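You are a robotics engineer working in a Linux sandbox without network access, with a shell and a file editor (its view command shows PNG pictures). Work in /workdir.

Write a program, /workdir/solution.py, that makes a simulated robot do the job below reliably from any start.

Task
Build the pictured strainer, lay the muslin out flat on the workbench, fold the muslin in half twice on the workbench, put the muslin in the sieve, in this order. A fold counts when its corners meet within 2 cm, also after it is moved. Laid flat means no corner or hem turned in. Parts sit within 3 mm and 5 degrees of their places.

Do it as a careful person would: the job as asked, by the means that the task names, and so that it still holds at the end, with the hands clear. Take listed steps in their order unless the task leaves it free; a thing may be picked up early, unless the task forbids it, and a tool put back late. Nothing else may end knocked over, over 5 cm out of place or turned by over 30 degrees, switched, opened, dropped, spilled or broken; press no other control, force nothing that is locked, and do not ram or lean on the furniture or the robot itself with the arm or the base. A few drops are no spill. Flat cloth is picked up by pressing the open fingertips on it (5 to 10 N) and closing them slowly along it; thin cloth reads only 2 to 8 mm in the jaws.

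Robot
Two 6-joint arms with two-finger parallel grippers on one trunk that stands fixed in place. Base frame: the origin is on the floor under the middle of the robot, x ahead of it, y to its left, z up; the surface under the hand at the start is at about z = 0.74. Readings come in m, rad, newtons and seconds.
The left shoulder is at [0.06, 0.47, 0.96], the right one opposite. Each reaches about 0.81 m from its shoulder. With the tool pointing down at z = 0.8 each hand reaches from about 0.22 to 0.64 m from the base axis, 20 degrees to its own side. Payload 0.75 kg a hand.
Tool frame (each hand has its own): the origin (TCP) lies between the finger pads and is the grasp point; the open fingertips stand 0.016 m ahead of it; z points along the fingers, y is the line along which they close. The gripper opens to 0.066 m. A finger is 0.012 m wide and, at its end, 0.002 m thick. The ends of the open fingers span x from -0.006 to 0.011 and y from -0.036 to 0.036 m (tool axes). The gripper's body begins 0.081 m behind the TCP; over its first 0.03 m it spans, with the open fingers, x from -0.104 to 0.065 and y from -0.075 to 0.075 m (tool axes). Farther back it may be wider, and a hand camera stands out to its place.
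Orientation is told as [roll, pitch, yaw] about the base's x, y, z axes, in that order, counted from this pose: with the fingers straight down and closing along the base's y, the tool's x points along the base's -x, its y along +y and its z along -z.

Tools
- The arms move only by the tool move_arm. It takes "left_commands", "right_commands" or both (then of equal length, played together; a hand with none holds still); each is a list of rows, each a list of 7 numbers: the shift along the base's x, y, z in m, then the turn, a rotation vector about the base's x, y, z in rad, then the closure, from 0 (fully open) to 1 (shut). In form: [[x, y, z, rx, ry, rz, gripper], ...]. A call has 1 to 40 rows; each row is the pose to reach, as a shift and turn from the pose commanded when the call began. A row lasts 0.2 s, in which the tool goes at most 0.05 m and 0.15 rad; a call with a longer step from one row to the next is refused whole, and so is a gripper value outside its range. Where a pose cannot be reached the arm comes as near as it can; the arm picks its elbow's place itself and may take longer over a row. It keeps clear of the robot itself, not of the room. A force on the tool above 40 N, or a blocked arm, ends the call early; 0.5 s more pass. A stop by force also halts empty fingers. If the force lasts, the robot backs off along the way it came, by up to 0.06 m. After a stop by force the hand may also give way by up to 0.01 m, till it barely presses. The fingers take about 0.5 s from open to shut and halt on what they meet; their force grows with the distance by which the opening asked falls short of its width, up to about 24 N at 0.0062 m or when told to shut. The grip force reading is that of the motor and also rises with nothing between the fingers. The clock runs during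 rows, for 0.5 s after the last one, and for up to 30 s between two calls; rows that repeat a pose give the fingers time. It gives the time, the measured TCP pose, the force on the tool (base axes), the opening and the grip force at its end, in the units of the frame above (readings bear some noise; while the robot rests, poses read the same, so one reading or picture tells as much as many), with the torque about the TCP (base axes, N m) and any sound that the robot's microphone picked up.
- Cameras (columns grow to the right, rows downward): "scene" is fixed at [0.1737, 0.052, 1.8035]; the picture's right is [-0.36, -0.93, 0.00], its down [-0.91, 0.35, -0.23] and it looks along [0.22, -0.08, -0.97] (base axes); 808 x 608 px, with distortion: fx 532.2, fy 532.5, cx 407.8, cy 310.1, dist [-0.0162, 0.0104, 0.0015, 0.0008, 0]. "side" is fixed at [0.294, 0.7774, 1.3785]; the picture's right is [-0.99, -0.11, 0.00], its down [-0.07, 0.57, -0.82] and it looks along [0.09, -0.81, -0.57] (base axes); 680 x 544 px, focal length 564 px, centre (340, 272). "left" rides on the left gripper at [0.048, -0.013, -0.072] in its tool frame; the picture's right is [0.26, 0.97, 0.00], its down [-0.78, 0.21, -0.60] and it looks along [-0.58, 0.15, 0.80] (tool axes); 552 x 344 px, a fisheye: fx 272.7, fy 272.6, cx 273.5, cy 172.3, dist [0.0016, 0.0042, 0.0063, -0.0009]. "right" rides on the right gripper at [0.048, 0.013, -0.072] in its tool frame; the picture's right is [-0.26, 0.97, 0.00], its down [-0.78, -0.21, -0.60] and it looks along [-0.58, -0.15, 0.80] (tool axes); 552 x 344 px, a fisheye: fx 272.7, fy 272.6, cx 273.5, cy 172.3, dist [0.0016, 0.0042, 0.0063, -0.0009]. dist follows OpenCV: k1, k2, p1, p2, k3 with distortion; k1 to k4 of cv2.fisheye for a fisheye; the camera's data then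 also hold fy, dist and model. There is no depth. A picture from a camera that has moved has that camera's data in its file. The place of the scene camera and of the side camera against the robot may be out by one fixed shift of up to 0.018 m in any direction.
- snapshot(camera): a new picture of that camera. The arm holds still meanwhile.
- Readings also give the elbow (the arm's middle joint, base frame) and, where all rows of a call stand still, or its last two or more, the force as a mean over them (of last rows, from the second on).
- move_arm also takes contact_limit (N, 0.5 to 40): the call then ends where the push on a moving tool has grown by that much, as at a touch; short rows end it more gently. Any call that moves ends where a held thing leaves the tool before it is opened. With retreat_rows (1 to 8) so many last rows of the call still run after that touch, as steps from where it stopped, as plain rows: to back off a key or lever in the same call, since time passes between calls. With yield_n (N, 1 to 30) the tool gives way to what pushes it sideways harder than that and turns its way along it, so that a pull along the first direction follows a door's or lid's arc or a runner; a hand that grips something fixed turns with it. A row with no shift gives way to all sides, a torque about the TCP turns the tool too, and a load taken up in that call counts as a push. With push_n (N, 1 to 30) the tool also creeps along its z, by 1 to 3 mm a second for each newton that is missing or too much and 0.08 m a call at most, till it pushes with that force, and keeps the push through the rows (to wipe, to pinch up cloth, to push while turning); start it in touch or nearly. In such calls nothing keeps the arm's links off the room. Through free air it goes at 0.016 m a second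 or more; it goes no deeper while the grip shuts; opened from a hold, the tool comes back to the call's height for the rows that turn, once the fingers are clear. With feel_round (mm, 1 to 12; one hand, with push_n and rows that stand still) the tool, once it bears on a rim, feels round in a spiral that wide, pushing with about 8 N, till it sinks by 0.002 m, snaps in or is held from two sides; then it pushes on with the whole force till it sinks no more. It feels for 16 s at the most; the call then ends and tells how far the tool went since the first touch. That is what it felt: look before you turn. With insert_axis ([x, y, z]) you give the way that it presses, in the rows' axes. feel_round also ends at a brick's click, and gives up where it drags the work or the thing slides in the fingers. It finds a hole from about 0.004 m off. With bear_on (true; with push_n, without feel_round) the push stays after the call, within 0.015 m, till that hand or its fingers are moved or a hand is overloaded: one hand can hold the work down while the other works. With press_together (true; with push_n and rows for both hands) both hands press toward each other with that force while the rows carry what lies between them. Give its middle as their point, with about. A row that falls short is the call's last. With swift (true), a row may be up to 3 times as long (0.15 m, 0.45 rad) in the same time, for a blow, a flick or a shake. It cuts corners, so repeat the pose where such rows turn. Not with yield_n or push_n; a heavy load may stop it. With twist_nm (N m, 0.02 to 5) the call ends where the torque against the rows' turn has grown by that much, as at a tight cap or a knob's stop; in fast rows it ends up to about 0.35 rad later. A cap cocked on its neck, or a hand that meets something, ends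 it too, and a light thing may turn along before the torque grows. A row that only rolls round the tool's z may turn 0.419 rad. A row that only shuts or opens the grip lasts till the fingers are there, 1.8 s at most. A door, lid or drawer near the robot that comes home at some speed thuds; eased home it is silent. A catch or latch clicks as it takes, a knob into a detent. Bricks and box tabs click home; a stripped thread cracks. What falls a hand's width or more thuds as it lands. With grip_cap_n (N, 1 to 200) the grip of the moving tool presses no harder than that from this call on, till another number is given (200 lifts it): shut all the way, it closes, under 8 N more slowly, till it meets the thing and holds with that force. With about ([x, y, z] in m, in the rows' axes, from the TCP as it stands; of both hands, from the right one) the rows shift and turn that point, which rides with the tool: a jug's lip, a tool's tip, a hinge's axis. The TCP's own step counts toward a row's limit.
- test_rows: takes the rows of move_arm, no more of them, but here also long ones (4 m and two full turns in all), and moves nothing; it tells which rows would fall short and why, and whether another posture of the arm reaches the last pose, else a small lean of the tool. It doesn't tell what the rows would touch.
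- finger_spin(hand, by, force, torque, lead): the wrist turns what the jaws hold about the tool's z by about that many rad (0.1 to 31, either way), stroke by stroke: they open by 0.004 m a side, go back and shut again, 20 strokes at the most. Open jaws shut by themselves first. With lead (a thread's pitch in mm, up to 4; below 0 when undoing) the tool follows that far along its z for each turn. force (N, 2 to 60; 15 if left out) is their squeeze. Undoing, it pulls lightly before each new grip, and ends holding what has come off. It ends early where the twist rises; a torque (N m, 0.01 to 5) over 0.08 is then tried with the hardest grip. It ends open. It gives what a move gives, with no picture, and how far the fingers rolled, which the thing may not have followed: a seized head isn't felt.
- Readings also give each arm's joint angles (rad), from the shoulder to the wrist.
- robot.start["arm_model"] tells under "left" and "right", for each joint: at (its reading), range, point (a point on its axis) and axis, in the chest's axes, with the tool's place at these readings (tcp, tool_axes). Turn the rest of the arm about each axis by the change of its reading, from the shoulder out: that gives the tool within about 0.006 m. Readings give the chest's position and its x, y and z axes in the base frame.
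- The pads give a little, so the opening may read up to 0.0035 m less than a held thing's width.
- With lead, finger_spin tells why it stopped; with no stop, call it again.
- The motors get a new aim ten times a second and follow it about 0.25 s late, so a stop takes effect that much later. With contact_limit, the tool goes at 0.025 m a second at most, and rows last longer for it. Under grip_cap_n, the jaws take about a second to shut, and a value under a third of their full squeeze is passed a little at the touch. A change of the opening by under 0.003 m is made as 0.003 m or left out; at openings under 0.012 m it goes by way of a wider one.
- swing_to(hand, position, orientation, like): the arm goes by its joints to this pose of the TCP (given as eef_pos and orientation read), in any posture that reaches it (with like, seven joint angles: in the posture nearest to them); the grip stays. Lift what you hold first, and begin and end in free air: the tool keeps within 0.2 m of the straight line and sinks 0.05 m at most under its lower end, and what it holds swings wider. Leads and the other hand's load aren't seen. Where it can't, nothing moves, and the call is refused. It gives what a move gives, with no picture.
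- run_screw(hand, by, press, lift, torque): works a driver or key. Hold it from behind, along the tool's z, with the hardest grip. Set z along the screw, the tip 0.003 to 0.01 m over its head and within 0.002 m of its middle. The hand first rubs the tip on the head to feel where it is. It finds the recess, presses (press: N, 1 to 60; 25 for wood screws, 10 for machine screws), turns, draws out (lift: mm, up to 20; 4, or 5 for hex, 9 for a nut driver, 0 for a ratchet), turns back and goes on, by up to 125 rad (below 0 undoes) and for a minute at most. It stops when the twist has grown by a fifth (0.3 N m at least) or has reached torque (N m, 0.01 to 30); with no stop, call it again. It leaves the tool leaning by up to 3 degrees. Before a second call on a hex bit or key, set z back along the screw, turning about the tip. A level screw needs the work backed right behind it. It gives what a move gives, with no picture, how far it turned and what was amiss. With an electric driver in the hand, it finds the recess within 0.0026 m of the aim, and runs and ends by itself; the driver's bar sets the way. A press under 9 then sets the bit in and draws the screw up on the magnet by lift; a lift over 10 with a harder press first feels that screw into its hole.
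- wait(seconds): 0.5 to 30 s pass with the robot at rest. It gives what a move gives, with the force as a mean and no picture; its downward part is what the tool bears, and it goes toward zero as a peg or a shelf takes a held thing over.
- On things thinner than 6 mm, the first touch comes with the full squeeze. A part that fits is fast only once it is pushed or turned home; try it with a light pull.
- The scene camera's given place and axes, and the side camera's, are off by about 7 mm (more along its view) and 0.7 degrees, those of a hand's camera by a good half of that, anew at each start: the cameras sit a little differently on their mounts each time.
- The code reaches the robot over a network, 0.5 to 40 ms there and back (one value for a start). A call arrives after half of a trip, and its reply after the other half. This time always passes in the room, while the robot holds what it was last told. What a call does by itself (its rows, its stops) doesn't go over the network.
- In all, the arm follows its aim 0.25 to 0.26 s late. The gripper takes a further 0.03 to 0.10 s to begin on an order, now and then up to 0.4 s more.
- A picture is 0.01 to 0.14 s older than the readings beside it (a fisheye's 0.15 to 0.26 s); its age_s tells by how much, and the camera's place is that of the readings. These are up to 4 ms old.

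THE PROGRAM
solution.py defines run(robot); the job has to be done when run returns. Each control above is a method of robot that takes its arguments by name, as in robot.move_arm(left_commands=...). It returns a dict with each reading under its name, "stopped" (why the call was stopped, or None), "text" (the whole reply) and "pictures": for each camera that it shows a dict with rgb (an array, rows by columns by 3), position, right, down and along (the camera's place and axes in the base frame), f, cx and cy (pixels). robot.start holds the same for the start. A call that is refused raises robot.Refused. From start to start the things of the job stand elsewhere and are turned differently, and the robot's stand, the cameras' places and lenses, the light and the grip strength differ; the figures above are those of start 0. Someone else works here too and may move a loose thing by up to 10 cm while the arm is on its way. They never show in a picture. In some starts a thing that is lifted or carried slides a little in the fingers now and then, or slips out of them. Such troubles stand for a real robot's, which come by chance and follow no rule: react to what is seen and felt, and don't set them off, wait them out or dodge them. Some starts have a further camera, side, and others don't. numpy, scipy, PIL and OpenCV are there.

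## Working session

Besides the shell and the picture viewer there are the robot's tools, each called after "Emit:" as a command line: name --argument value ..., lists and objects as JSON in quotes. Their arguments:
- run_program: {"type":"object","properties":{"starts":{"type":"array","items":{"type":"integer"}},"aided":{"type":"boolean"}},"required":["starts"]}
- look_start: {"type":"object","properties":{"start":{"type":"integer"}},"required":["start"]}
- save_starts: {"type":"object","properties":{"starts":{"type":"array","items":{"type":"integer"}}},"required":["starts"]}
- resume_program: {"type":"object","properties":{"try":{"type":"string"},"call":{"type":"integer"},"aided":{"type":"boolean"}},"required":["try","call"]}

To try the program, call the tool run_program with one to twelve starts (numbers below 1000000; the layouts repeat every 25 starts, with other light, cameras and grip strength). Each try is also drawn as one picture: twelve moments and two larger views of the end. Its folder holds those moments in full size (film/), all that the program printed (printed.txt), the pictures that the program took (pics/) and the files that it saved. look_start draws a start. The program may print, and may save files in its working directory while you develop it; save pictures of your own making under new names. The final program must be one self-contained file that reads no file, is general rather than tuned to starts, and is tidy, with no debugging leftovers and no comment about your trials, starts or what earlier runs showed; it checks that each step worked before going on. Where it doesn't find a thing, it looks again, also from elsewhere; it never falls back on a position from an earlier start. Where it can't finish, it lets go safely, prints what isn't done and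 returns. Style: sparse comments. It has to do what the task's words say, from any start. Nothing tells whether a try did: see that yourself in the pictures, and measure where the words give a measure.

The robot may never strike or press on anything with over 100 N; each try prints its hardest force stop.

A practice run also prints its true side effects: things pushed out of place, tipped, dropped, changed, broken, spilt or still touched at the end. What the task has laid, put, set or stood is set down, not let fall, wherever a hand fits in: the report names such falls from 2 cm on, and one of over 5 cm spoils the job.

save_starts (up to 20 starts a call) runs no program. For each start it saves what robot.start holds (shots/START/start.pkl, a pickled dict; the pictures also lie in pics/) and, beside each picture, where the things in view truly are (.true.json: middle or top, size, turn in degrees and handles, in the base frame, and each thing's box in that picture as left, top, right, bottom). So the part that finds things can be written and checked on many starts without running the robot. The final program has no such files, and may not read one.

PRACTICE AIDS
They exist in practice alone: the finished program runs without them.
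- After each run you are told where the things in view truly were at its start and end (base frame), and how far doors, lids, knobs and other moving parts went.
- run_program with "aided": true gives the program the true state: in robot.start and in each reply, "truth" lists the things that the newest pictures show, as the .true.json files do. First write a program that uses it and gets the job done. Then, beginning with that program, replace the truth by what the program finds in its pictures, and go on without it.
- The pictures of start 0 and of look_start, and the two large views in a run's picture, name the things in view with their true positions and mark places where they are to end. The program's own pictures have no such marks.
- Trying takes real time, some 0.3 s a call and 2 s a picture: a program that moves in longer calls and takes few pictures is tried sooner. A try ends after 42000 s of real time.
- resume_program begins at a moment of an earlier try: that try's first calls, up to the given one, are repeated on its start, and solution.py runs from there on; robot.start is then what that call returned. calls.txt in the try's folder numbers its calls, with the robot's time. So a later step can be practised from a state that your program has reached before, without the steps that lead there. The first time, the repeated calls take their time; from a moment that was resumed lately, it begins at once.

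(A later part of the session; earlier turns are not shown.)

```bash
cd /workdir && cat src/fold.py
```

```text
class Pinch:
    """Where the fingertips press, counted from the hem inward; how much lower the outer one stands; the force;
    the inner one's share of the closing; and the least opening that tells of a good hold."""

    def __init__(self, outer, inner, lower, force=7.0, share=0.0, least=0.00115):
        self.inner, self.gap, self.rock = inner, inner - outer, -lower / (inner - outer)
        self.force, self.share, self.least = force, share, least


AT_HEM = [Pinch(-0.006, 0.024, 0.0006), Pinch(-0.007, 0.028, 0.0013), Pinch(-0.009, 0.038, 0.002)]
TOP_LAYER = [Pinch(0.01, depth, 0.0, 7.0, 0.5) for depth in (0.038, 0.044, 0.054)]
BOTH_LAYERS = [Pinch(-0.004, depth, 0.0003, 12.0, least=0.0017) for depth in (0.034, 0.042)]
GYRATION = 0.146
WIPES = [Pinch(depth - 0.064, depth, -0.004, 5.0) for depth in (0.108, 0.08, 0.058)]


class Grip:
    """How a hand pinched the cloth: where, its lean, and its closing line's skew to the normal of the held edge."""

    def __init__(self, arm, T, p, e, normal):
        (yaw, tilt), bearing = yaw_and_tilt(T), arm.bearing(p)
        self.p, self.e, self.normal = p, e, normal
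        self.skew = wrap(heading(e) - heading(normal))
        self.yaw, self.lean, self.rock = bearing + wrap(yaw - bearing) - self.skew, tilt @ toward(yaw), tilt @ toward(yaw + np.pi / 2)

    def face(self, normal):
        self.yaw, self.normal = self.yaw + wrap(heading(normal) - heading(self.normal)), normal

    def attitude(self, way=None):
        """Yaw and tilt that leave the cloth untwisted while it hangs, or while it runs from the fingers along a way."""
        if way is None:
            return self.yaw, self.lean * toward(self.yaw) + np.clip(self.skew, -1.2, 1.2) * turned(self.normal, np.pi / 2)
        skew = self.skew * np.sign(way @ self.normal)
        self.e = turned(way, np.clip(skew, -0.5, 0.5))
        return self.yaw + skew, turned(np.array([self.lean, self.rock]), self.yaw + skew)


class Scoop:
    """A hand slanting along the bench's edge, so that its lower finger can dip beside it and pass under a jutting corner.

    The wrist may be nearly straight in this stance, so its joints are held still."""
    BITE, DROOP, STACK, ASKEW = 0.026, 0.009, 0.015, 0.35
    FINGER = np.array([[x * (0.0065 + 0.42 * back), y * (0.002 + 0.28 * back), -back] for x in (-1, 1) for y in (0, 1) for back in np.arange(0, 0.06, 0.002)])

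    def __init__(self, arm, place, ahead, yaw, slant, roll):
        R = spin(2, yaw) @ spin(1, roll) @ rot([-slant, 0, 0]) @ DOWN
        self.arm, self.R, self.dip = arm, spin(2, heading(ahead)) @ R, min(-GAPE * R[2, 1] - self.STACK, self.DROOP - self.BITE * R[2, 2])
        finger, bite = self.FINGER @ R.T, (self.DROOP - self.dip) / R[2, 2]
        self.out, self.under = finger[finger[:, 2] < self.dip, 0].max() + 0.002, 0.012 + self.dip * R[1, 2] / R[2, 2]
        self.jut = 0.032 + 0.6 * max(self.out - 0.015, 0)
        self.q = arm.ik(self.placed(self.R, place - self.out * ahead, -self.dip))
        self.cost = 0.3 * self.out + 0.6 * max(self.out - 0.015, 0) - bite + 0.01 * (roll + abs(yaw - 0.6) - slant)
        self.angles = np.round([yaw, slant, roll], 2)

    @staticmethod
    def placed(R, xy, height, opening=GAPE):
        return frame(R, at(xy, BENCH + height) - R @ [0, opening / 2, TIP])

    def pose(self, xy, height, opening=GAPE, eased=0.0):
        """The hand's pose with its lower fingertip at a place; as eased goes to 1 the wrist goes over into a well bent posture."""
        q = self.q.copy()
        roll, pitch = np.interp(eased, [0, 0.3, 1], [q[3], q[3], 0]), np.interp(eased, [0, 0.3, 1], [q[4], max(q[4], 0.25), 0.5])
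        q[3:] = roll, pitch, q[3] + q[5] - roll
        for _ in range(10):
            q[:3] = (q + self.arm.ik(self.placed(self.arm.fk(q)[:3, :3], xy, height, opening)))[:3] / 2
        return self.arm.fk(q)

    def way_out(self, start, end, opening=GAPE):
        return [self.pose(p[:2], p[2], opening, t) for p, t in zip(np.linspace(start, end, 11), np.linspace(0, 1, 11))]


class Bench:
    """The free part of the bench: finds the muslin on it, and pinches, leads, drags and smooths it."""
    NEAR, FAR, EDGE, END = -0.232, 0.17, -0.12, -0.55
    BRINK = -0.241

    def __init__(self, job):
        self.job, self.rig = job, job.rig
        self.left, self.right = job.rig.arms
        self.bench = job.board @ inv(BOARD_FROM_STAND)
        self.ahead, self.leftward = self.bench[:2, 0], self.bench[:2, 1]
        self.plan = Plan(self.bench[:2, 3] + [-0.34, -0.66], self.bench[:2, 3] + [0.28, -0.02], 0.001)
        u, w = self.local(self.plan.grid()).transpose(2, 0, 1)
        self.zone = (u > self.NEAR) & (u < self.FAR) & (w < self.EDGE) & (w > self.END)
        self.hands = Hands(self.rig, self.obstacles())
        self.home, self.grips = self.choose_home(), {}

    def world(self, uw):
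        return apply(self.bench, at(uw, 0.0))[..., :2]

    def local(self, xy):
        return apply(inv(self.bench), at(xy, 0.0))[..., :2]

    def strainer(self):
        tall = SEAT - BOARD + SIEVE_TALL
        points = [square(SIEVE, z, STEP, n=16).points for z in (tall, tall - 0.024, tall - 0.048, 0.02)]
        points += [[[a * 0.1, b * 0.1, z] for a, b in CORNERS for z in np.arange(0.03, 0.11, 0.015)]]
        return apply(self.job.stand, np.vstack(points))

    def obstacles(self):
        around = [np.linspace([self.NEAR, self.END - 0.01, 0.045], [self.FAR, self.END - 0.01, 0.045], 30), np.linspace([-0.18, -0.06, 0.012], [-0.18, 0.18, 0.012], 16)]
        around += [np.linspace([self.FAR + 0.02 + 0.3 * z, self.END, z], [self.FAR + 0.02 + 0.3 * z, 0.1, z], 40) for z in (0.05, 0.12, 0.19, 0.26)]
        return np.vstack([self.strainer(), apply(self.bench, np.vstack(around))])

    def choose_home(self):
        """Where the muslin's near left corner is to lie, so that both hands get to their places and the scene camera sees all of it."""
        u, w = np.meshgrid(np.arange(self.NEAR + 0.016, -0.16, 0.004), np.arange(self.END + SIDE + 0.052, self.EDGE - 0.02, 0.004))
        A = self.world(np.stack([u, w], -1).reshape(-1, 2))
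        needs = (self.left, 0, 0.68), (self.left, SIDE * self.ahead, 0.775), (self.right, SIDE * self.ahead, 0.69)
        spare = np.min([reach - norm(A + d - arm.shoulder[:2]) for arm, d, reach in needs], 0)
        eye, top = self.rig.scene_pose[:3, 3], self.strainer()
        shadow = self.local(eye + (top - eye) * (BENCH - eye[2]) / (top - eye)[:, 2:])[:, 1].min()
        return A[np.argmax(np.minimum(spare, 0) - 0.1 * norm(A - self.world([-0.19, -0.18])) - np.maximum(0.25 - A[:, 0], 0)
                           - 0.3 * np.clip(w.ravel() + 0.015 - shadow, 0, 0.03))]

    def follow_strainer(self):
        sieve, seen = find_sieve(self.rig.look(None, 'strainer'), SEAT)
        print('strainer', round(seen, 2), mm(self.local(sieve[:2, 3])), round(np.degrees(flat(sieve)[2] - flat(self.bench)[2])))
        if seen > 0.4:
            self.job.stand = level(flat(sieve), BOARD)
            self.hands.obstacles = self.obstacles()

    def make_room(self):
        """Pushes the strainer a little back on its board, by the socket of its near right leg, if the left hand has to lean past it."""
        arm, stand = self.right, self.job.stand
        way = unit(stand[:3, 0] + stand[:3, 1])
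        length = min((0.048 - self.local(stand[:2, 3])[0]) / (way[:2] @ self.ahead), 0.1)
        if length > 0.015 and norm(self.home + 0.15 * self.ahead - self.left.shoulder[:2]) > 0.685:
            socket = apply(stand, [-SOCKET, -SOCKET, 0.02]) - 0.0135 * way
            path = [arm.hold(socket + d * way + z * UP, lean=lean) for d, z, lean in ((-0.06, 0.22, 0.3), (-0.04, 0.12, 0.97), (-0.02, 0.03, 0.97), (-0.012, 0, 0.97))]
            self.rig.go(arm, *path, grip=1 - 0.02 / GAPE)
            self.rig.go(arm, arm.hold(socket + length * way, lean=0.97), step=0.006, gain=0)
            self.rig.go(arm, *path[::-1], self.job.rest(arm))
            self.follow_strainer()
            self.home = self.choose_home()

    def silhouette(self, view, height):
        clear = creamy(view) * (1 - cover(view, self.strainer()))
        mask = largest((self.plan.draw(view, BENCH + height, clear) > 0.5) & self.zone)
        bare = self.plan.draw(view, BENCH + height, green(view))
        return Patch(self.plan, mask, np.maximum(bare, ~self.zone)) if mask is not None and mask.sum() > 2000 else None

    def see(self, tag='', height=0.003):
        """The muslin from the scene camera, or from the right hand's if something hides a part of it."""
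        patch = self.silhouette(self.rig.look(None, tag), height)
        if patch is None or np.sum(~patch.free) > 30:
            middle = self.home + SIDE / 2 * (self.ahead - self.leftward)
            self.rig.go(self.right, peer(self.right, at(middle - 0.1 * toward(self.right.bearing(middle)), BENCH + 0.47), at(middle, BENCH)), step=0.048, grip=0.0)
            patch = self.silhouette(self.rig.look(self.right, 'overview'), height) or patch
        if patch is None:
            raise Failure('the muslin is not on the free part of the bench')
        return patch

    def close_up(self, arm, xy, tag='above'):
        view, plan = self.rig.look(arm, tag), Plan(xy - 0.06, xy + 0.06, 0.0005)
        cloth, bare = (plan.draw(view, BENCH + 0.002, layer * (1 - fingers(view))) for layer in (creamy(view), green(view)))
        mask = largest((cloth > 0.5) & (self.local(plan.grid())[..., 0] > self.BRINK + 0.004))
        return Patch(plan, mask, bare) if mask is not None and mask.sum() > 400 else None

    @staticmethod
    def cleared(view, places):
        """Whether no cloth is left on a grid of places."""
        pixels = view.project(at(places, BENCH + 0.002))
        print('  left behind', round(sample(creamy(view), pixels).mean(), 2), round(sample(green(view), pixels).mean(), 2))
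        return sample(creamy(view) - green(view), pixels).mean() < 0.1

    def wish(self, arm, xy, height, yaw=None, lean=0.25, **options):
        """Fingertips over a place, leaning a little away from the other hand."""
        yaw = arm.bearing(xy) if yaw is None else yaw
        return Wish(at(xy, BENCH + height), yaw, lean * np.cos(yaw - self.facing(arm, xy)) * toward(yaw), **options)

    def facing(self, arm, xy):
        return heading(toward(arm.bearing(xy)) - 0.5 * arm.side * self.leftward)

    def visit(self, poses, height=0.07, **options):
        """Takes empty hands to poses, over the top of whatever is in the way."""
        routes = {}
        for arm, T in poses.items():
            a, b = arm.tip, tip_of(T)
            path = self.local(a + np.linspace(0, 1, 20)[:, None] * (b - a))
            z = BENCH + (0.22 if np.any((path[:, 1] > -0.15) & (path[:, 0] > -0.2)) else height) * (norm((b - a)[:2]) > 0.06)
            routes[arm] = [at(a, max(a[2], z)), at(b, max(b[2], z))], T
        return self.hands.travel(routes, 0.048, **options)

    def withdraw(self, *arms):
        spots = {self.left: self.world([-0.25, 0.11]), self.right: self.world([-0.15, -0.58])}
        poses = self.hands.stances({arm: self.wish(arm, spots[arm], 0.25) for arm in arms or self.rig.arms})
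        self.visit(poses, 0.1, grip=0.2)
        for arm, T in poses.items():
            if not arm.synced:
                self.rig.swing(arm, T)

    def aim(self, T, corner, depth):
        """T shifted to where the inner finger is to press near a corner, and the closing line into the cloth."""
        e = T[:2, 1] * np.sign(T[:2, 1] @ corner.inward + 1e-9)
        return shifted(T, at(corner.p + depth * unit(corner.inward + e) - tip_of(T)[:2], 0.0)), at(e, 0.0)

    def grasps(self, corners, how):
        def work(T, corner):
            T, e = self.aim(T, corner, depth)
            return [shifted(rocked(T, e, how.rock), -d * e) for d in (how.gap / 2, how.share * how.gap)]

        wishes, depth = {}, how.inner
        for arm, c in corners.items():
            turn = np.clip(c.slant, -0.7, 0.7)
            p, facing = c.p + 0.7 * depth * turned(c.inward, turn / 2), self.facing(arm, c.p)
            yaw = facing + wrap(heading(c.inward) + turn - np.pi / 2 - facing, np.pi)
            wishes[arm] = self.wish(arm, p, 0, yaw, 0.0, level=True, turns=(-1.05 - turn, 1.05 - turn), flip=True, work=lambda T, c=c: work(T, c))
        return {arm: self.aim(T, corners[arm], depth) for arm, T in self.hands.stances(wishes, True).items()}

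    def can_pinch(self, corners, how=AT_HEM[0]):
        try:
            return bool(self.grasps(corners, how))
        except Failure:
            return False

    def stroke(self, grasps, how, gaps, lift):
        """Presses the fingertips down while they shut or open through these gaps, one of them staying where it is."""
        gaps = np.r_[[gaps[0]] * 2, gaps, [gaps[-1]] * 3]
        poses = {arm: [shifted(rocked(T, e, how.rock), (g / 2 + how.share * (how.gap - g)) * (how.rock * UP - e)) for g in gaps] for arm, (T, e) in grasps.items()}
        self.rig.move({arm: [shifted(way[0], z * UP) for z in (0.02, 0.005)] for arm, way in poses.items()}, 0.02, grip=1 - gaps[0] / GAPE)
        push = np.r_[0, 0.5, np.ones(len(gaps) - 3), 0.3][:, None] * -how.force * UP
        self.rig.play(poses, {arm: 1 - gaps / GAPE for arm in poses}, {arm: push for arm in poses}, dogged=True)
        self.rig.move({arm: [shifted(way[-1], lift * UP)] for arm, way in poses.items()}, 0.014, dogged=True, gain=0)

    def pinch(self, corners, how, box):
        """Finds each corner again from close by and pinches it; gives the corners as found."""
        grasps, found = self.grasps(corners, how), {}
        self.visit({arm: shifted(T, 0.03 * UP - 0.02 * at(T[:2, 2], 0.0) - 0.7 * how.inner * e) for arm, (T, e) in grasps.items()}, grip=0.2)
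        for arm, corner in corners.items():
            near = self.close_up(arm, corner.p + 0.02 * corner.inward)
            found[arm] = near.confirm(corner, 0.012 if corner.turn == np.pi / 2 else 0.006) if near else corner
            T, e = grasps[arm] = self.aim(grasps[arm][0], found[arm], how.inner)
            offset = near.align(box, 0.012)[0] - box[0] if near and box is not None else 0
            self.grips[arm] = Grip(arm, T, tip_of(T)[:2] - offset, e[:2], turned(corner.inward, corner.slant))
        self.stroke(grasps, how, np.linspace(how.gap, 0, 7), 0.016)
        dev_pinch(self, grasps, how)
        return found

    @staticmethod
    def holds(arm, least=0.0006):
        return arm.grip == 1 and arm.width > least

    def take(self, corners, ways, box=None):
        for how in ways:
            if self.can_pinch(corners, how):
                corners = {arm: c for arm, c in self.pinch(corners, how, box).items() if not self.holds(arm, how.least)}
                if not corners:
                    return
                self.release(*corners)
        raise Slip

    def release(self, *arms):
        """Opens the hands away from the cloth, so that its tips fall outward."""
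        plans = {}
        for arm in arms:
< truncated lines 259-525 >
... {self.left: [runs[self.left] / 2 - 0.001, 0.019] @ axes, self.right: [(runs[self.right] - width) / 2 - 0.001, 0.015] @ axes}
        for d, h, reach in (0.034, 0.036, 0.025), (0.012, 0.01, 0.02), (0, 0, 0):
            early = {self.left: 0.0, self.right: 0.005 * bool(d) * axes[1]}
            self.draw({arm: at(tip.p + insets[arm] - early[arm], 0.012) for arm, tip in tips.items()}, axes[1], [(d, h)], axes[1], 0.01 + 0.4 * d)
            for arm, tip in tips.items() if reach else ():
                near = self.close_up(arm, tip.p + 0.02 * tip.inward, 'land')
                tips[arm] = near.confirm(tip, reach) if near else tip
                print('  land', tips[arm] is not tip and mm((tips[arm].p - tip.p) @ self.bench[:2, :2]))
        dev_held(self)
        self.release(self.left, self.right)
        dev_tips(self, 'raw1')
        self.withdraw()

    def folded(self, width, first):
        """The cloth's silhouette and box, if it lies folded to this width."""
        patch = self.see('folded', 0.005)
        box = patch.quad(first)
        misfit = norm(np.roll(box, -1, 0) - box) - [width, SIDE / 2] * 2
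        print('  folded', mm(misfit), mm(patch.flaws(box)), mm([patch.bluntness(tip) for tip in patch.tips(box)]))
        if np.abs(misfit).max() > 0.025:
            raise Slip
        return patch, box

    def second_fold(self):
        """Lays the right end of the strip over on its left end."""
        arm = self.right
        for ways in (BOTH_LAYERS, BOTH_LAYERS[1:], BOTH_LAYERS[1:]):
            patch, box = self.folded(SIDE, self.leftward - self.ahead)
            along, normal = unit(box[1] - box[0]), turned(unit(box[2] - box[1]), np.pi / 2)
            self.take({arm: patch.tip(box[1] + var('aside', 0.066) * unit(box[2] - box[1]), normal)}, ways, box)
            p = self.grips[arm].p
            grip = self.grips[arm]
            tilt = var('tilt', 0.85) * np.sign(toward(grip.yaw + grip.skew + np.pi / 2) @ along)
            grip.rock += tilt
            for step in var('rise', [(0.02, 0.044), (0.08, 0.044)]):
                self.draw({arm: at(p, 0.0)}, -along, [step], along, 0.015)
                dev_wings(self, 'raised', along)
            grip.rock -= tilt
            self.draw({arm: at(p, 0.0)}, -along, [(0.135, 0.032)], along, 0.015)
            dev_wings(self, 'rolled', along)
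            view = self.rig.look(None, 'half')
            if self.cleared(view, box[1] + np.mgrid[0.01:0.04:0.002, 0.005:0.08:0.002].T @ unit(box[[0, 2]] - box[1])):
                break
            self.draw({arm: at(p, 0.0)}, -along, [(0.1, 0.042), (0.05, 0.048), (0, 0.012)], along, 0.015)
            self.put_down()
        else:
            raise Slip
        spot = ((box[1] - p) @ along + 0.006) * along + cross(along, p - box[1]) * unit(box[3] - box[0])
        seen, stub = self.silhouette(view, 0.003), box[[0, 0, 3, 3]] + [[0], [0.1], [0.1], [0]] * along
        stub = seen.align(stub, 0.025, 0.04, (2, 3, 0)) if seen else stub
        print('  stub', mm(self.local(stub[0]) - self.local(box[0])))
        for d, h in (0.04, 0.016), (0.012, 0.014), (0, 0.012), (0, 0):
            self.draw({arm: at(stub[0] + spot, 0.02)}, along, [(d, h)], along, 0.01 + 0.4 * d)
            near = h and self.close_up(arm, stub[0] + spot, 'land')
            stub = near.align(stub, 0.015) if near else stub
        dev_wings(self, 'held2', along)
        self.release(arm)
        dev_tips(self, 'raw2')
        box = self.comb(stub[[0, 0, 3, 3]] + [[0], [SIDE / 2], [SIDE / 2], [0]] * unit(stub[1] - stub[0]))
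        dev_tips(self, 'comb')
        box = self.smooth_packet(box)
        dev_tips(self, 'wiped')
        self.comb(box, 0.105)

    def see_packet(self, box, tag='packet'):
        self.withdraw(self.right)
        view = self.rig.look(None, tag)
        patch = self.silhouette(view, 0.005)
        for reach in (0.025, 0.01) if patch else ():
            box = patch.align(box, reach, 0.1, (1, 2, 3))
        return view, box

    def comb(self, box, depth=0.09):
        """Lets the packet's loose corners hang over the bench's edge and draws them back, so that turned-in ones fall open."""
        turn = wrap(heading(self.ahead) - heading(box[2] - box[0]))
        if abs(turn) > 0.3:
            box = self.shove(box.mean(0), (SIDE / 2) ** 2, -0.025 * self.ahead - 0.035 * self.leftward, turn, 0.015)(box)
        box = self.see_packet(box, 'turned')[1]
        start, tip = box[2] + 0.055 * unit(box[0] - box[2]), self.local(box[0])[0]
        self.slide([start + (u - tip) * self.ahead for u in (tip, *[self.BRINK - depth] * 3, self.BRINK + 0.03)])
        return self.see_packet(box + (self.BRINK + 0.03 - tip) * self.ahead, 'combed')[1]

    def smooth_packet(self, box):
        """Strokes the upper half out to its two loose corners; one that is flipped back shows by its shadow."""
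        for k in range(4):
            view, box = self.see_packet(box)
            along, away = axes = unit(box[[1, 3]] - box[0])
            places = box[0] + np.mgrid[0:SIDE / 2:0.001, 0:SIDE / 2:0.001].T @ axes
            light = ndimage.gaussian_filter(sample(np.float32(view.rgb).mean(-1), view.project(at(places, BENCH + 0.006))), 1.5)
            shade = (light < 0.92 * ndimage.grey_closing(light, 21))[:, 22:110]
            near, far = shade[16:60].sum() > 300, shade[70:122].sum() > 350
            print('  shade', shade[16:60].sum(), shade[70:122].sum(), '#', view.number)
            if k == 2 or (k and not near and not far):
                return box
            if far:
                self.wipe(Corner(box[3], turned(-away, 0.55)), WIPES)
            if near or not k:
                self.wipe(Corner(box[0] + 0.008 * away, turned(along, 0.45)), WIPES)

    def wipe(self, corner, strokes):
        """Pins the cloth with one finger and strokes it toward a corner with the other."""
        for how in [how for how in strokes if self.can_pinch({self.right: corner}, how)]:
            grasps = self.grasps({self.right: corner}, how)
            self.visit({arm: shifted(T, 0.045 * UP) for arm, (T, e) in grasps.items()}, grip=0.8)
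            self.stroke(grasps, how, np.linspace(0.013, how.gap, 7), 0.045)

    def plan_scoop(self, w):
        """The best way to scoop under a hem that crosses the bench's edge at w."""
        arm, angles = self.left, np.mgrid[0.1:0.91:0.1, 0.52:0.95:0.07, 0:0.65:0.08].reshape(3, -1).T
        scoops = sorted((Scoop(arm, self.world([self.BRINK, w - 0.01]), self.ahead, *a) for a in angles), key=lambda scoop: scoop.cost)
        for spare, scoop in itertools.product((0.003, -0.002, -0.007), scoops):
            outer, inner = self.world([[self.BRINK - scoop.out - spare, w + d] for d in (0.016, -scoop.under)])
            poses = scoop.way_out(*self.lookout(w))[::-1]
            poses += [scoop.pose(outer, -scoop.dip), scoop.pose(inner, -scoop.dip), scoop.pose(inner - 0.01 * self.leftward, 0.006, 0)]
            body = np.vstack([apply(T, HAND_CORNERS[16:]) for T in poses[-3:]])
            if (body[:, 0].min() > 0.11 and np.all((body[:, 2] > BENCH + 0.011) | (self.local(body)[:, 0] < self.BRINK - 0.012))
                    and np.all(scoop.q - arm.errors > LOW + 0.05) and scoop.q[3] + scoop.q[5] < 0
                    and min(gap_to(T, self.hands.obstacles) for T in poses) > 0.002 and dev_count() and self.rig.allows(arm, poses)):
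                print('  stance', spare, scoop.angles, mm([scoop.out, scoop.dip, scoop.under]), scoop.q[3:].round(2), DEV.pop('count', 0))
                return scoop
        raise Failure('there is no room to pick the folded muslin up')

    def lookout(self, w):
        """Where the left hand sees the bench's edge at w from, and a place above that."""
        return at(self.world([self.BRINK - 0.006, w + 0.05]), 0.03), at(self.world([self.BRINK + 0.015, w + 0.03]), 0.1)

    def see_brink(self, w):
        """Where the left hand's camera has a hem that crosses the bench's edge near w."""
        view, (u, v) = self.rig.look(self.left, 'brink'), np.mgrid[0.002:0.008:0.0005, 0.03:-0.06:-0.0005]
        cloth = sample(np.float32(creamy(view)), view.project(at(self.world(np.stack([self.BRINK + u, w + v], -1)), BENCH + 0.001)))
        hem = np.argmax(np.cumsum(0.5 - cloth.mean(0)))
        print('  brink', mm(v[0, hem]), '#', view.number)
        return np.array([self.BRINK, w + v[0, hem]]) if 16 < hem < 110 else None

    def jut(self, box, goal):
        """Slides the packet till its loose corners jut over the bench's edge, pressing so far off its middle that they come to lead."""
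        for _ in range(4):
            turn = wrap(Scoop.ASKEW + heading(self.ahead - self.leftward) - heading(box[2] - box[0]))
            turn = np.clip(turn, *np.array([-8, 8]) * norm(goal - box[0]))
            moved = self.shove(box.mean(0), (SIDE / 2) ** 2, goal - turned(box[0] - box.mean(0), turn) - box.mean(0), turn, 0.015)
            box = self.see_packet(moved(box), 'jut')[1]
            dev_jut(self, box[0], goal, box)
            if np.all(np.abs(self.local(box[0]) - self.local(goal)) < [0.004, 0.01]):
                break
        return box

    def pick_up(self):
        w = min(self.local(self.home)[1], self.EDGE - 0.048)
        scoop = self.plan_scoop(w)
        for _ in range(3):
            patch, box = self.folded(SIDE / 2, 0.3 * self.leftward - self.ahead)
            box = self.jut(patch.align(box, 0.01, 0.1, (1, 2, 3)), self.world([self.BRINK - scoop.jut, w - scoop.jut * scoop.ASKEW]))
            way_out = scoop.way_out(*self.lookout(w))
            self.visit({self.left: way_out[-1]}, grip=0.0)
            self.rig.play({self.left: way_out[::-1]})
            spot = self.see_brink(w)
            if spot is not None and self.scoop(scoop, spot, unit(box[2] - box[0])):
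                return
            self.rig.play({self.left: way_out})
            self.withdraw(self.left)
            self.slide([box.mean(0) + d * self.ahead for d in (0.015, 0.085)])
            self.withdraw(self.right)
            dev_tips(self, 'back')
        raise Slip

    def scoop(self, scoop, spot, inward):
        """Takes the four loose corners by their faces, with one finger passing under them; lets go again unless it has them all."""
        arm, out, dip, under = self.left, scoop.out, scoop.dip, scoop.under
        track = [(out, -0.03, 0.015, GAPE)] + [(out, -0.012, h, GAPE) for h in (0.003, -0.012, -dip)]
        track += [(out - 0.005, d, -dip, GAPE) for d in np.linspace(-0.003, under, 3)]
        track += [(out - 0.005 * (1 - t), under + 0.01 * t, (dip + 0.009) * t - dip, GAPE - 0.034 * t) for t in np.linspace(0, 1, 6)]
        track += [(*track[-1][:3], gap) for gap in (0.026, 0.02, 0.013, 0.006, 0, 0, 0)]
        poses = [scoop.pose(self.world(spot - [u, d]), h, gap) for u, d, h, gap in track]
        self.rig.play({arm: poses[:7]}, gain=0, dogged=True)
        dev_low(self, spot)
        self.rig.play({arm: poses[7:]}, {arm: [1 - row[3] / GAPE for row in track[7:]]}, gain=0, dogged=True)
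        dev_scooped(self)
        self.grips[arm] = grip = Grip(arm, arm.pose, arm.tip[:2], -unit(arm.pose[:2, 1]), inward)
        lift = [scoop.pose(grip.p + t * t * 0.04 * inward, 0.009 + t * 0.041, 0.0) for t in (0.25, 0.5, 0.75, 1)]
        self.rig.play({arm: lift + lift[-1:]}, gain=0, dogged=True)
        if self.holds(arm) and self.cleared(self.rig.look(arm, 'lifted'), self.world(spot + np.mgrid[0.003:0.013:0.001, -0.035:-0.005:0.001].T)):
            self.rig.play({arm: scoop.way_out(at(grip.p + 0.04 * inward, 0.05), at(grip.p + 0.05 * inward, 0.13), 0.0)})
            return True
        self.rig.play({arm: lift[::-1] + poses[-1:]}, gain=0, dogged=True)
        self.rig.play({arm: [poses[k] for k in (12, 12, 11, 1, 0)]}, {arm: [0.3] * 5}, gain=0, dogged=True)
        return False

    def carry(self):
        """Lifts the packet by its loose corners and lays it in the sieve, with the hand slanting as it did when it took them."""
        arm, length, mesh = self.left, SIDE / np.sqrt(2) - 0.028, SEAT + MESH - BENCH
        way = unit(self.ahead - self.leftward)
        way = max(unit(np.array(CORNERS) @ self.job.stand[:2, :2].T), key=lambda d: d @ way)
        self.draw({arm: at(arm.tip, 0.0)}, way, [(0.01, length), (0, mesh + length + 0.06)], None, 0.025)
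        dev_tips(self, 'up')
        self.grips[arm].face(way)
        end = at(self.job.stand[:2, 3] - (length / 2 - 0.026) * way - 0.006 * turned(way, np.pi / 2) - 0.01 * self.leftward - 0.015 * self.ahead, mesh)
        self.draw({arm: end}, way, [(length + 0.012, length + 0.06), (length + 0.012, length + 0.02)])
        side(self.rig, 'hang')
        self.draw({arm: end}, way, [(length + 0.008, length), (length - 0.02, length - 0.012), (0.35 * length, 0.5 * length), (0.008, 0.035)], way, 0.02)
        e, down = at(-unit(arm.pose[:2, 1]), 0.0), end + (BENCH + 0.01) * UP - arm.tip
        T = shifted(rocked(arm.pose, e, np.arcsin(-arm.pose[2, 1]) - 0.6), down)
        self.rig.go(arm, T, step=0.012)
        self.rig.look(arm, 'laid')
        dev_tips(self, 'down')
        track = np.array([(0, 0), (0, 0), (10, 2), (22, 8), (32, 18), (36, 50)]) / 1000
        self.rig.play({arm: [shifted(T, h * UP - d * e - 0.01 * T[:3, 1]) for d, h in track]}, {arm: [1 - 0.02 / GAPE] * len(track)}, gain=0, dogged=True)

    def in_sieve(self):
        """Whether the packet lies inside the sieve's rim, still folded."""
        view = self.rig.look(None, 'final')
        grid = np.mgrid[-0.13:0.13:0.001, -0.13:0.13:0.001].T
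        mask = largest(sample(creamy(view), view.project(at(apply(self.job.stand, at(grid, 0.0)), SEAT + MESH + 0.01))) * (np.abs(grid).max(-1) < SIEVE) > 0.5)
        print('  in sieve', mask is not None and (round(mask.sum() * 4e-6 / SIDE ** 2, 2), np.sum(mask & (np.abs(grid).max(-1) > SIEVE - 0.002))))
        return mask is not None and 0.8 < mask.sum() * 4e-6 / SIDE ** 2 < 1.2 and np.sum(mask & (np.abs(grid).max(-1) > SIEVE - 0.002)) < 150

    def work(self):
        """Flattens, folds and stows the muslin, and begins again wherever it has come undone."""
        self.make_room()
        self.withdraw()
        first = 1, AT_HEM
        for _ in range(6):
            try:
                self.job.done = 1
                corners, box = self.flatten(first)
                self.job.done, first = 2, (1, TOP_LAYER)
                self.first_fold(corners, box)
                self.second_fold()
                dev_tips(self, 'fold2')
                self.job.done, first = 3, (0, TOP_LAYER)
                self.pick_up()
                self.carry()
                self.withdraw()
                dev_tips(self, 'end')
                if self.in_sieve():
                    return
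                raise Failure('the muslin does not lie folded in the sieve')
            except Slip as slip:
                failed(slip)
                self.put_down()
                self.follow_strainer()
        raise Failure('the muslin keeps coming undone')
```

```bash
cd /workdir && sed -n 255,530p src/fold.py
```

```text
    def release(self, *arms):
        """Opens the hands away from the cloth, so that its tips fall outward."""
        plans = {}
        for arm in arms:
            outward, slant = at(unit(arm.pose[:2, 1]), 0.0) * -np.sign(arm.pose[:2, 1] @ self.grips[arm].e), abs(arm.pose[2, 1])
            track = np.array([(4, 0), (8, 0), (8, 0), (12, 10), (15, 40)]) + slant * np.array([(0, 5), (0, 10), (15, 12), (20, 0), (20, 0)])
            plans[arm] = [shifted(arm.pose, d * outward + z * UP) for d, z in track / 1000]
        self.rig.play(plans, {arm: [1 - 0.024 / GAPE] * 5 for arm in arms}, gain=0, dogged=True)

    def slide(self, places, gap=0.064, turn=0.0):
        """Presses the right hand's fingertips on the cloth and slides it over the bench through some places, turning evenly on the way."""
        arm, start = self.right, places[0]
        steps = np.vstack([start] + [np.linspace(a, b, int(norm(b - a) / 0.013) + 2) for a, b in zip(places, places[1:])] + [places[-1]] * 2)
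        moves = np.diff(steps, axis=0, prepend=[start])
        turns = turn * np.cumsum(norm(moves)) / (norm(moves).sum() + 1e-6)

        def way(T):
            return [level([*p, a]) @ level([*-start, 0]) @ T for p, a in zip(steps, turns)]

        T = self.hands.stances({arm: self.wish(arm, start, 0.001, heading(self.ahead) + 0.3 - turn, 0.0, level=True, turns=(-0.6, 1.2), work=lambda T: way(T)[::-2])})[arm]
        self.visit({arm: shifted(T, 0.04 * UP)}, grip=1 - gap / GAPE)
        self.rig.go(arm, shifted(T, 0.002 * UP), step=0.015)
        self.rig.play({arm: way(T)}, forces={arm: [-2 * UP, *at(150 * moves[1:-1], -5.0), -UP]}, dogged=True)
        if turn:
            self.rig.play({arm: [shifted(way(T)[-1], at(np.clip(places[-1] - arm.tip[:2], -0.01, 0.01), 0.0))] * 2}, forces={arm: [-4 * UP, -UP]}, dogged=True)
        print('  slide', len(places), mm(self.local(places[-1]) - self.local(start)), round(np.degrees(turn)), 'miss', mm(self.local(arm.tip[:2]) - self.local(places[-1])))
        self.rig.go(arm, shifted(way(T)[-1], 0.04 * UP), step=0.015, dogged=True, gain=0)

    def lead(self, tracks, way=None, step=0.035, **options):
        """Leads hands that hold cloth through places over the bench; at the end the cloth hangs, or runs along a way."""
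        ends = self.hands.stances({arm: Wish(track[-1] + BENCH * UP, *self.grips[arm].attitude(way)) for arm, track in tracks.items()})
        paths = self.hands.route({arm: ([p + BENCH * UP for p in track[:-1]], ends[arm]) for arm, track in tracks.items()})
        strainer = self.strainer()
        room = min(gap_to(between(A, B, t), strainer) for arm, path in paths.items() for A, B in zip([arm.pose, *path], path) for t in (0.33, 0.67, 1))
        if room < 0:
            print('  ROOM', mm(room))
        if room < -0.008 or self.rig.move(paths, step, **options)['stopped'] or not all(map(self.holds, tracks)):
            raise Slip

    def draw(self, starts, along, track, way=None, step=0.03):
        """Leads hands from their starts through steps along a direction and up."""
        self.lead({arm: [p + at(d * along, h) for d, h in track] for arm, p in starts.items()}, way, step)

    def hoist(self, places):
        """Lifts the held cloth to hang from some places, and lets it come to rest."""
        self.lead({arm: [at(arm.tip, max(arm.tip[2] - BENCH, 0.03)), at(0.6 * arm.tip + 0.4 * p, 0.7 * p[2]), p] for arm, p in places.items()}, rest=4)

    def put_down(self):
        """Draws whatever still hangs from a hand out over the bench toward home, and lets go."""
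        arms, diagonal = [arm for arm in self.rig.arms if self.holds(arm)], unit(self.ahead - self.leftward)
        if any(arm.tip[2] > BENCH + 0.045 for arm in arms):
            arm, other = arms[-1], self.rig.other(arms[-1])
            self.rig.jaws({other: 0.04})
            self.withdraw(other)
            track = [arm.tip + 0.05 * UP] + [at(self.home + d * diagonal, BENCH + h) for d, h in ((0.24, 0.37), (0.24, 0.3), (0.04, 0.04))]
            self.hands.travel({arm: (track, self.hands.stances({arm: self.wish(arm, self.home + 0.022 * diagonal, 0.015)})[arm])}, 0.035)
            arms = [arm]
        if arms:
            self.release(*arms)
        self.withdraw()


class Folder(Bench):
    def pair(self, first, second, hand):
        """Corners for the left and the right hand; hand is 1 if the cloth lies to the left of the edge between them."""
        return {self.left: first.slanted(hand * np.pi / 4), self.right: second.slanted(-hand * np.pi / 4)}

    def take_edge(self, corners, box=None, ways=AT_HEM):
        self.take(corners, ways, box)
        for grip in self.grips.values():
            grip.face(np.sign(corners[self.left].slant) * self.ahead)

    def stretch(self):
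        """Draws the hanging cloth taut, moving the right hand out until it trails its command; gives the span to keep."""
        arm, start = self.right, self.right.pose
        room = min(self.local(arm.tip)[1] - self.END - 0.03, 0.36 - norm(self.left.tip - arm.tip))
        for d in np.arange(0.02, room, 0.02):
            self.rig.go(arm, shifted(start, at(-d * self.leftward, 0.0)), step=0.014, gain=0)
            lag = d + (arm.pose - start)[:2, 3] @ self.leftward
            DEV.setdefault('lags', []).append(int(mm(lag)))
            if not all(map(self.holds, self.rig.arms)):
                raise Slip
            if lag > 0.006:
                break
        print('  stretch', DEV.pop('lags', ''), mm(norm(self.left.tip - arm.tip)))
        return norm(self.left.tip - arm.tip) - 0.004

    def lay(self):
        """Hangs the cloth from both hands and draws it out over the bench toward the robot."""
        first, length = at(self.home + 0.02 * self.ahead - 0.012 * self.leftward, 0.0), SIDE - 0.018
        far = max([length] + [d for d in length + np.arange(0, 0.07, 0.005) if norm(first[:2] + d * self.ahead - self.left.shoulder[:2]) < 0.8
                              and self.local(first)[0] + d < self.FAR - 0.03])
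        top, across = first + at(far * self.ahead, length + 0.025), at(-self.leftward, 0.0)
        self.hoist({self.left: top, self.right: top + np.clip(norm(self.left.tip - self.right.tip), 0.19, 0.21) * across})
        span, short = self.stretch(), at(self.left.tip - top, 0.0)
        dev_hang(self)
        track = first + np.array([short + at((far - 0.01) * self.ahead, length), at(0.025 * self.ahead, 0.024), 0.012 * UP])
        self.lead({self.left: track, self.right: track + span * across}, self.ahead, 0.03)

    def drape(self, places):
        """Draws the lower half of the cloth up over the bench's edge; from these places it would hang down to home."""
        out = self.NEAR - 0.024 - self.local(self.home)[0]
        self.hoist({arm: p + at(out * self.ahead, 0.025) for arm, p in places.items()})
        track = [(out, -0.06), (0.05, -0.075), (0.11, -0.09), (SIDE / 2 + 0.012, -0.095), (SIDE / 2 + 0.004, 0.01 - SIDE / 2)]
        self.draw(places, self.ahead, track, None, 0.025)

    def spread(self, hand, ways):
        """Lays a heap out by two corners. Whichever corner hung lowest lies furthest away afterwards, and is next to the one at home."""
        print('  spread', hand)
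        for attempt in range(4):
            patch = self.see('heap', 0.01)
            corners = patch.corners()
            first = max(corners, key=lambda c: c.p @ (0.5 * self.leftward - 0.85 * self.ahead) + 0.012 * c.turn)
            seconds = sorted(corners, key=lambda c: c.p @ (self.leftward if hand > 0 else -self.ahead) - 0.004 * c.turn)
            if not hand:
                self.take({self.right: seconds[0]}, ways)
                self.rig.go(self.right, shifted(self.right.pose, 0.06 * UP))
                break
            for second in seconds[:3 if attempt > 1 and norm(first.p - self.home) < 0.035 else 1]:
                if self.can_pinch(self.pair(first, second, hand), ways[0]):
                    self.take_edge(self.pair(first, second, hand), None, ways)
                    return self.lay()
            shift = self.home - first.p + 0.02 * first.inward
            shift -= max(self.local(patch.rim + shift)[:, 1].max() + 0.004 - self.EDGE, 0) * self.leftward
            if not attempt and norm(shift) > 0.03:
                start = patch.middle + (0.1 * patch.area / SIDE ** 2 - 0.01) * unit(shift)
                self.slide([start, start + shift], 0.045)
            else:
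                self.slide([first.p + 0.022 * first.inward, self.home + 0.012 * (self.ahead - self.leftward)], 0.013)
            self.withdraw(self.right)

    def shove(self, middle, area, shift, turn, lead):
        """Slides and turns the cloth, pressing so far beside its middle that it follows as one piece; gives where points go."""
        def moved(p, t=1.0):
            return middle + t * turned(shift, (t - 1) * turn / 2) + turned(p - middle, t * turn)

        aside = GYRATION * area * turn / (norm(shift) + 1e-6)
        start = middle + turned(np.array([lead, -aside]), heading(shift) - turn / 2)
        self.slide([moved(start, t) for t in np.linspace(0, 1, 2 + int(abs(turn) / 0.2))], np.clip(np.sqrt(area) - 2 * abs(aside) - 0.05, 0.02, 0.064), turn + 1e-6)
        return moved

    @property
    def berth(self):
        return self.home + max(self.NEAR + 0.024 - self.local(self.home)[0], 0.004) * self.ahead

    def way_home(self, patch, box, anchor):
        """The shift of the cloth's middle and the turn that square it up, with a point of it at home."""
        turn = wrap(heading(self.ahead - self.leftward) - heading(box[2] - box[0]))
        goal = self.berth - max(self.local(self.berth + turned(patch.rim - anchor, turn))[:, 1].max() + 0.008 - self.EDGE, 0) * self.leftward
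        return goal + turned(patch.middle - anchor, turn) - patch.middle, turn

    def bring_home(self, patch, box):
        """Slides and turns the cloth till the box's first corner is at home; gives its new silhouette and box."""
        for _ in range(7):
            shift, turn = self.way_home(patch, box, patch.tips(box)[0].p)
            if norm(shift) < 0.01 and abs(turn) < 0.06:
                break
            step = turn / np.ceil(abs(turn) / 0.9 + 1e-6)
            least = GYRATION * np.sqrt(patch.area) * abs(step) / 0.37
            shifts = max(norm(shift) * (step == turn), least) * toward(heading(shift) + np.arange(24) * np.pi / 12).T
            u, w = self.local(patch.middle + shifts[:, None] + turned(patch.rim[::5] - patch.middle, step)).T
            crowding = np.maximum([w - self.EDGE, self.END - w, u - self.FAR, self.BRINK - 0.085 - u], 0).max((0, 1))
            self.shove(patch.middle, patch.area, shifts[np.argmin(norm(shifts - shift) + 4 * crowding)], step, 0.06 - 0.03 * abs(step))
            self.withdraw(self.right)
            patch = self.see('moved')
            box = patch.square(turned(unit(box[0] - box[2]), step))
            print('  moved', round(patch.area / SIDE ** 2, 2), mm(self.local(box[0]) - self.local(self.home)), round(np.degrees(self.way_home(patch, box, box[0])[1])))
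        return patch, box

    def iron(self, patch, box, depth):
        """Lets so much of the cloth hang over the bench's edge and draws it home by its far hem; that undoes tucks and pleats."""
        normal = unit((box[2:] - box[:2]).mean(0))
        hem, (shift, turn) = patch.tip(box[2:].mean(0), -normal).p, self.way_home(patch, box, box[0])
        length = np.percentile((hem - patch.rim) @ normal, 85)
        end = patch.middle + shift + turned(hem - 0.035 * normal - patch.middle, turn)
        first = shift + (self.BRINK + min(SIDE - 0.045, max(length - 0.025, SIDE - 0.075)) - 0.035 - self.local(end)[0]) * self.ahead
        start = hem - 0.035 * normal
        if norm(first) > 0.015:
            start = self.shove(patch.middle, patch.area, first, np.clip(turn, *np.array([-7, 7]) * norm(first)), 0.03)(start)
        out = min(self.BRINK + max(length - depth, 0.085) - 0.035, self.local(start)[0])
        self.slide([start, *self.world([[u, self.local(end)[1]] for u in (out, out, self.local(self.berth)[0] + SIDE - 0.035)])])

    def edge_from_home(self, patch, box, hand):
        """The corners at the ends of the near or of the left side, if the hands can pinch them."""
        tips = patch.tips(box)
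        corners = self.pair(tips[0], tips[hand], hand)
        return corners if self.local(np.array([tips[0].p, tips[hand].p]))[:, 0].min() > self.NEAR + 0.004 and self.can_pinch(corners) else None

    def flatten(self, first=(1, AT_HEM)):
        """Works on the muslin until it lies flat; gives its near corners and its box."""
        spreads = itertools.chain([first], itertools.cycle([(-1, TOP_LAYER), (-1, TOP_LAYER), (0, TOP_LAYER), (1, AT_HEM)]))
        tried, last, limit = set(), np.inf, 0.011
        for _ in range(60):
            patch = self.see('state')
            box, share = patch.square(self.leftward - self.ahead), patch.area / SIDE ** 2
            faults = np.maximum(patch.flaws(box) - 0.005, [patch.bluntness(tip) for tip in patch.tips(box)])
            dev_state(self, patch, box, faults)
            near, smooth = faults[:2].max(), share > 0.9 and faults.max() < limit
            corners = smooth and self.edge_from_home(patch, box, 1)
            if corners:
                return corners, box
            if 0.02 < near < last - 0.008:
                tried &= {'turn'}
            last, limit = near, min(limit + 0.001 * (faults.max() < 0.025), 0.018)
            with contextlib.suppress(Slip):
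                if smooth and 'home' not in tried:
                    tried.add('home')
                    self.bring_home(patch, box)
                elif share > 0.8 and np.sum(self.local(patch.rim)[:, 0] < self.NEAR + 0.002) > 25:
                    print('  pull')
                    self.shove(patch.middle, patch.area, 0.05 * self.ahead, 0.0, 0.07)
                elif share > 0.58 and near > 0.009 and 'iron' not in tried:
                    tried.add('iron')
                    print('  iron')
                    self.iron(patch, box, min(0.05 + 1.6 * near, 0.12))
                elif share < 0.64:
                    tried = set()
                    self.spread(*next(spreads))
                elif near > limit and 'wipe' not in tried:
                    tried.add('wipe')
                    for tip, fault in zip(patch.tips(box), faults[:2]):
                        if fault > limit:
                            print('  wipe')
                            self.wipe(tip, WIPES[1 + int(fault < 0.03):])
                elif share > 0.9 and max(faults.max(), limit) < 0.016:
                    limit = 0.016
                elif faults[2:].max() > limit and 'turn' not in tried:
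                    tried = {'turn'}
                    print('  turn')
                    self.bring_home(patch, np.roll(box, 1 if faults[3] > faults[2] else -1, 0))
                else:
                    tried = set()
                    self.relay(patch, box, faults)
            self.put_down()
        raise Failure('the muslin does not lie flat')

    def relay(self, patch, box, faults):
        """Lays the cloth out anew by its best side, which is first turned to be the near or the left one."""
        first, hand = min(itertools.product((0, 1, -1), (1, -1)), key=lambda way: faults[way[0]] + faults[sum(way)] + 0.012 * abs(way[0]))
        print('  relay', first, 'A' if hand > 0 else 'B')
        corners = not first and self.edge_from_home(patch, box, hand) or self.edge_from_home(*self.bring_home(patch, np.roll(box, -first, 0)), hand)
        if not corners:
            return self.spread(1, AT_HEM)
        self.take_edge(corners)
        self.lay()

    def lay_half(self, runs, width):
        """Drapes the cloth until its lower half lies square and smooth on the bench; gives the corners of that half."""
        goal = self.berth + np.array([[0, 0], [width, 0], [width, 0.1], [0, 0.1]]) @ [-self.leftward, self.ahead]
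        heights = SIDE - np.array([0.022, 0.016])
        for k in range(5):
            self.drape({arm: at(self.home - runs[arm] * self.leftward, h) for arm, h in zip(self.rig.arms, heights)})
            patch = self.silhouette(self.rig.look(None, 'half'), 0.003)
            if patch is None:
                raise Slip
            hem = patch.align(goal, 0.04, 0.04, (3, 0, 1))
            tips = [patch.confirm(Corner(p, unit(self.ahead - arm.side * self.leftward)), 0.03) for arm, p in zip(self.rig.arms, hem)]
            flaws = patch.flaws(hem + [[0], [0], [0.1], [0.1]] * unit(hem[3] - hem[0]), 0.07)[:2]
            leads = ([tip.p for tip in tips] - goal[:2]) @ self.ahead
            dev_half(self, tips, flaws, leads)
            if max(flaws.max(), np.ptp(leads), -leads.min(), self.local(tips[0].p)[1] - self.EDGE + 0.017) < 0.014 + 0.002 * k:
                break
            heights -= np.clip(0.6 * leads, -0.02, 0.02)
        return dict(zip(self.rig.arms, tips)), unit(hem[[1, 3]] - hem[0])

    def first_fold(self, corners, box):
        """Lifts the near edge, lays the lower half of the cloth down and sets the held corners on its corners."""
        self.take_edge(corners, box)
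        runs, width = {arm: (grip.p - box[0]) @ unit(box[1] - box[0]) for arm, grip in self.grips.items()}, norm(box[1] - box[0])
        tips, axes = self.lay_half(runs, width)
        insets = {self.left: [runs[self.left] / 2 - 0.001, 0.019] @ axes, self.right: [(runs[self.right] - width) / 2 - 0.001, 0.015] @ axes}
        for d, h, reach in (0.034, 0.036, 0.025), (0.012, 0.01, 0.02), (0, 0, 0):
            early = {self.left: 0.0, self.right: 0.005 * bool(d) * axes[1]}
            self.draw({arm: at(tip.p + insets[arm] - early[arm], 0.012) for arm, tip in tips.items()}, axes[1], [(d, h)], axes[1], 0.01 + 0.4 * d)
            for arm, tip in tips.items() if reach else ():
                near = self.close_up(arm, tip.p + 0.02 * tip.inward, 'land')
```

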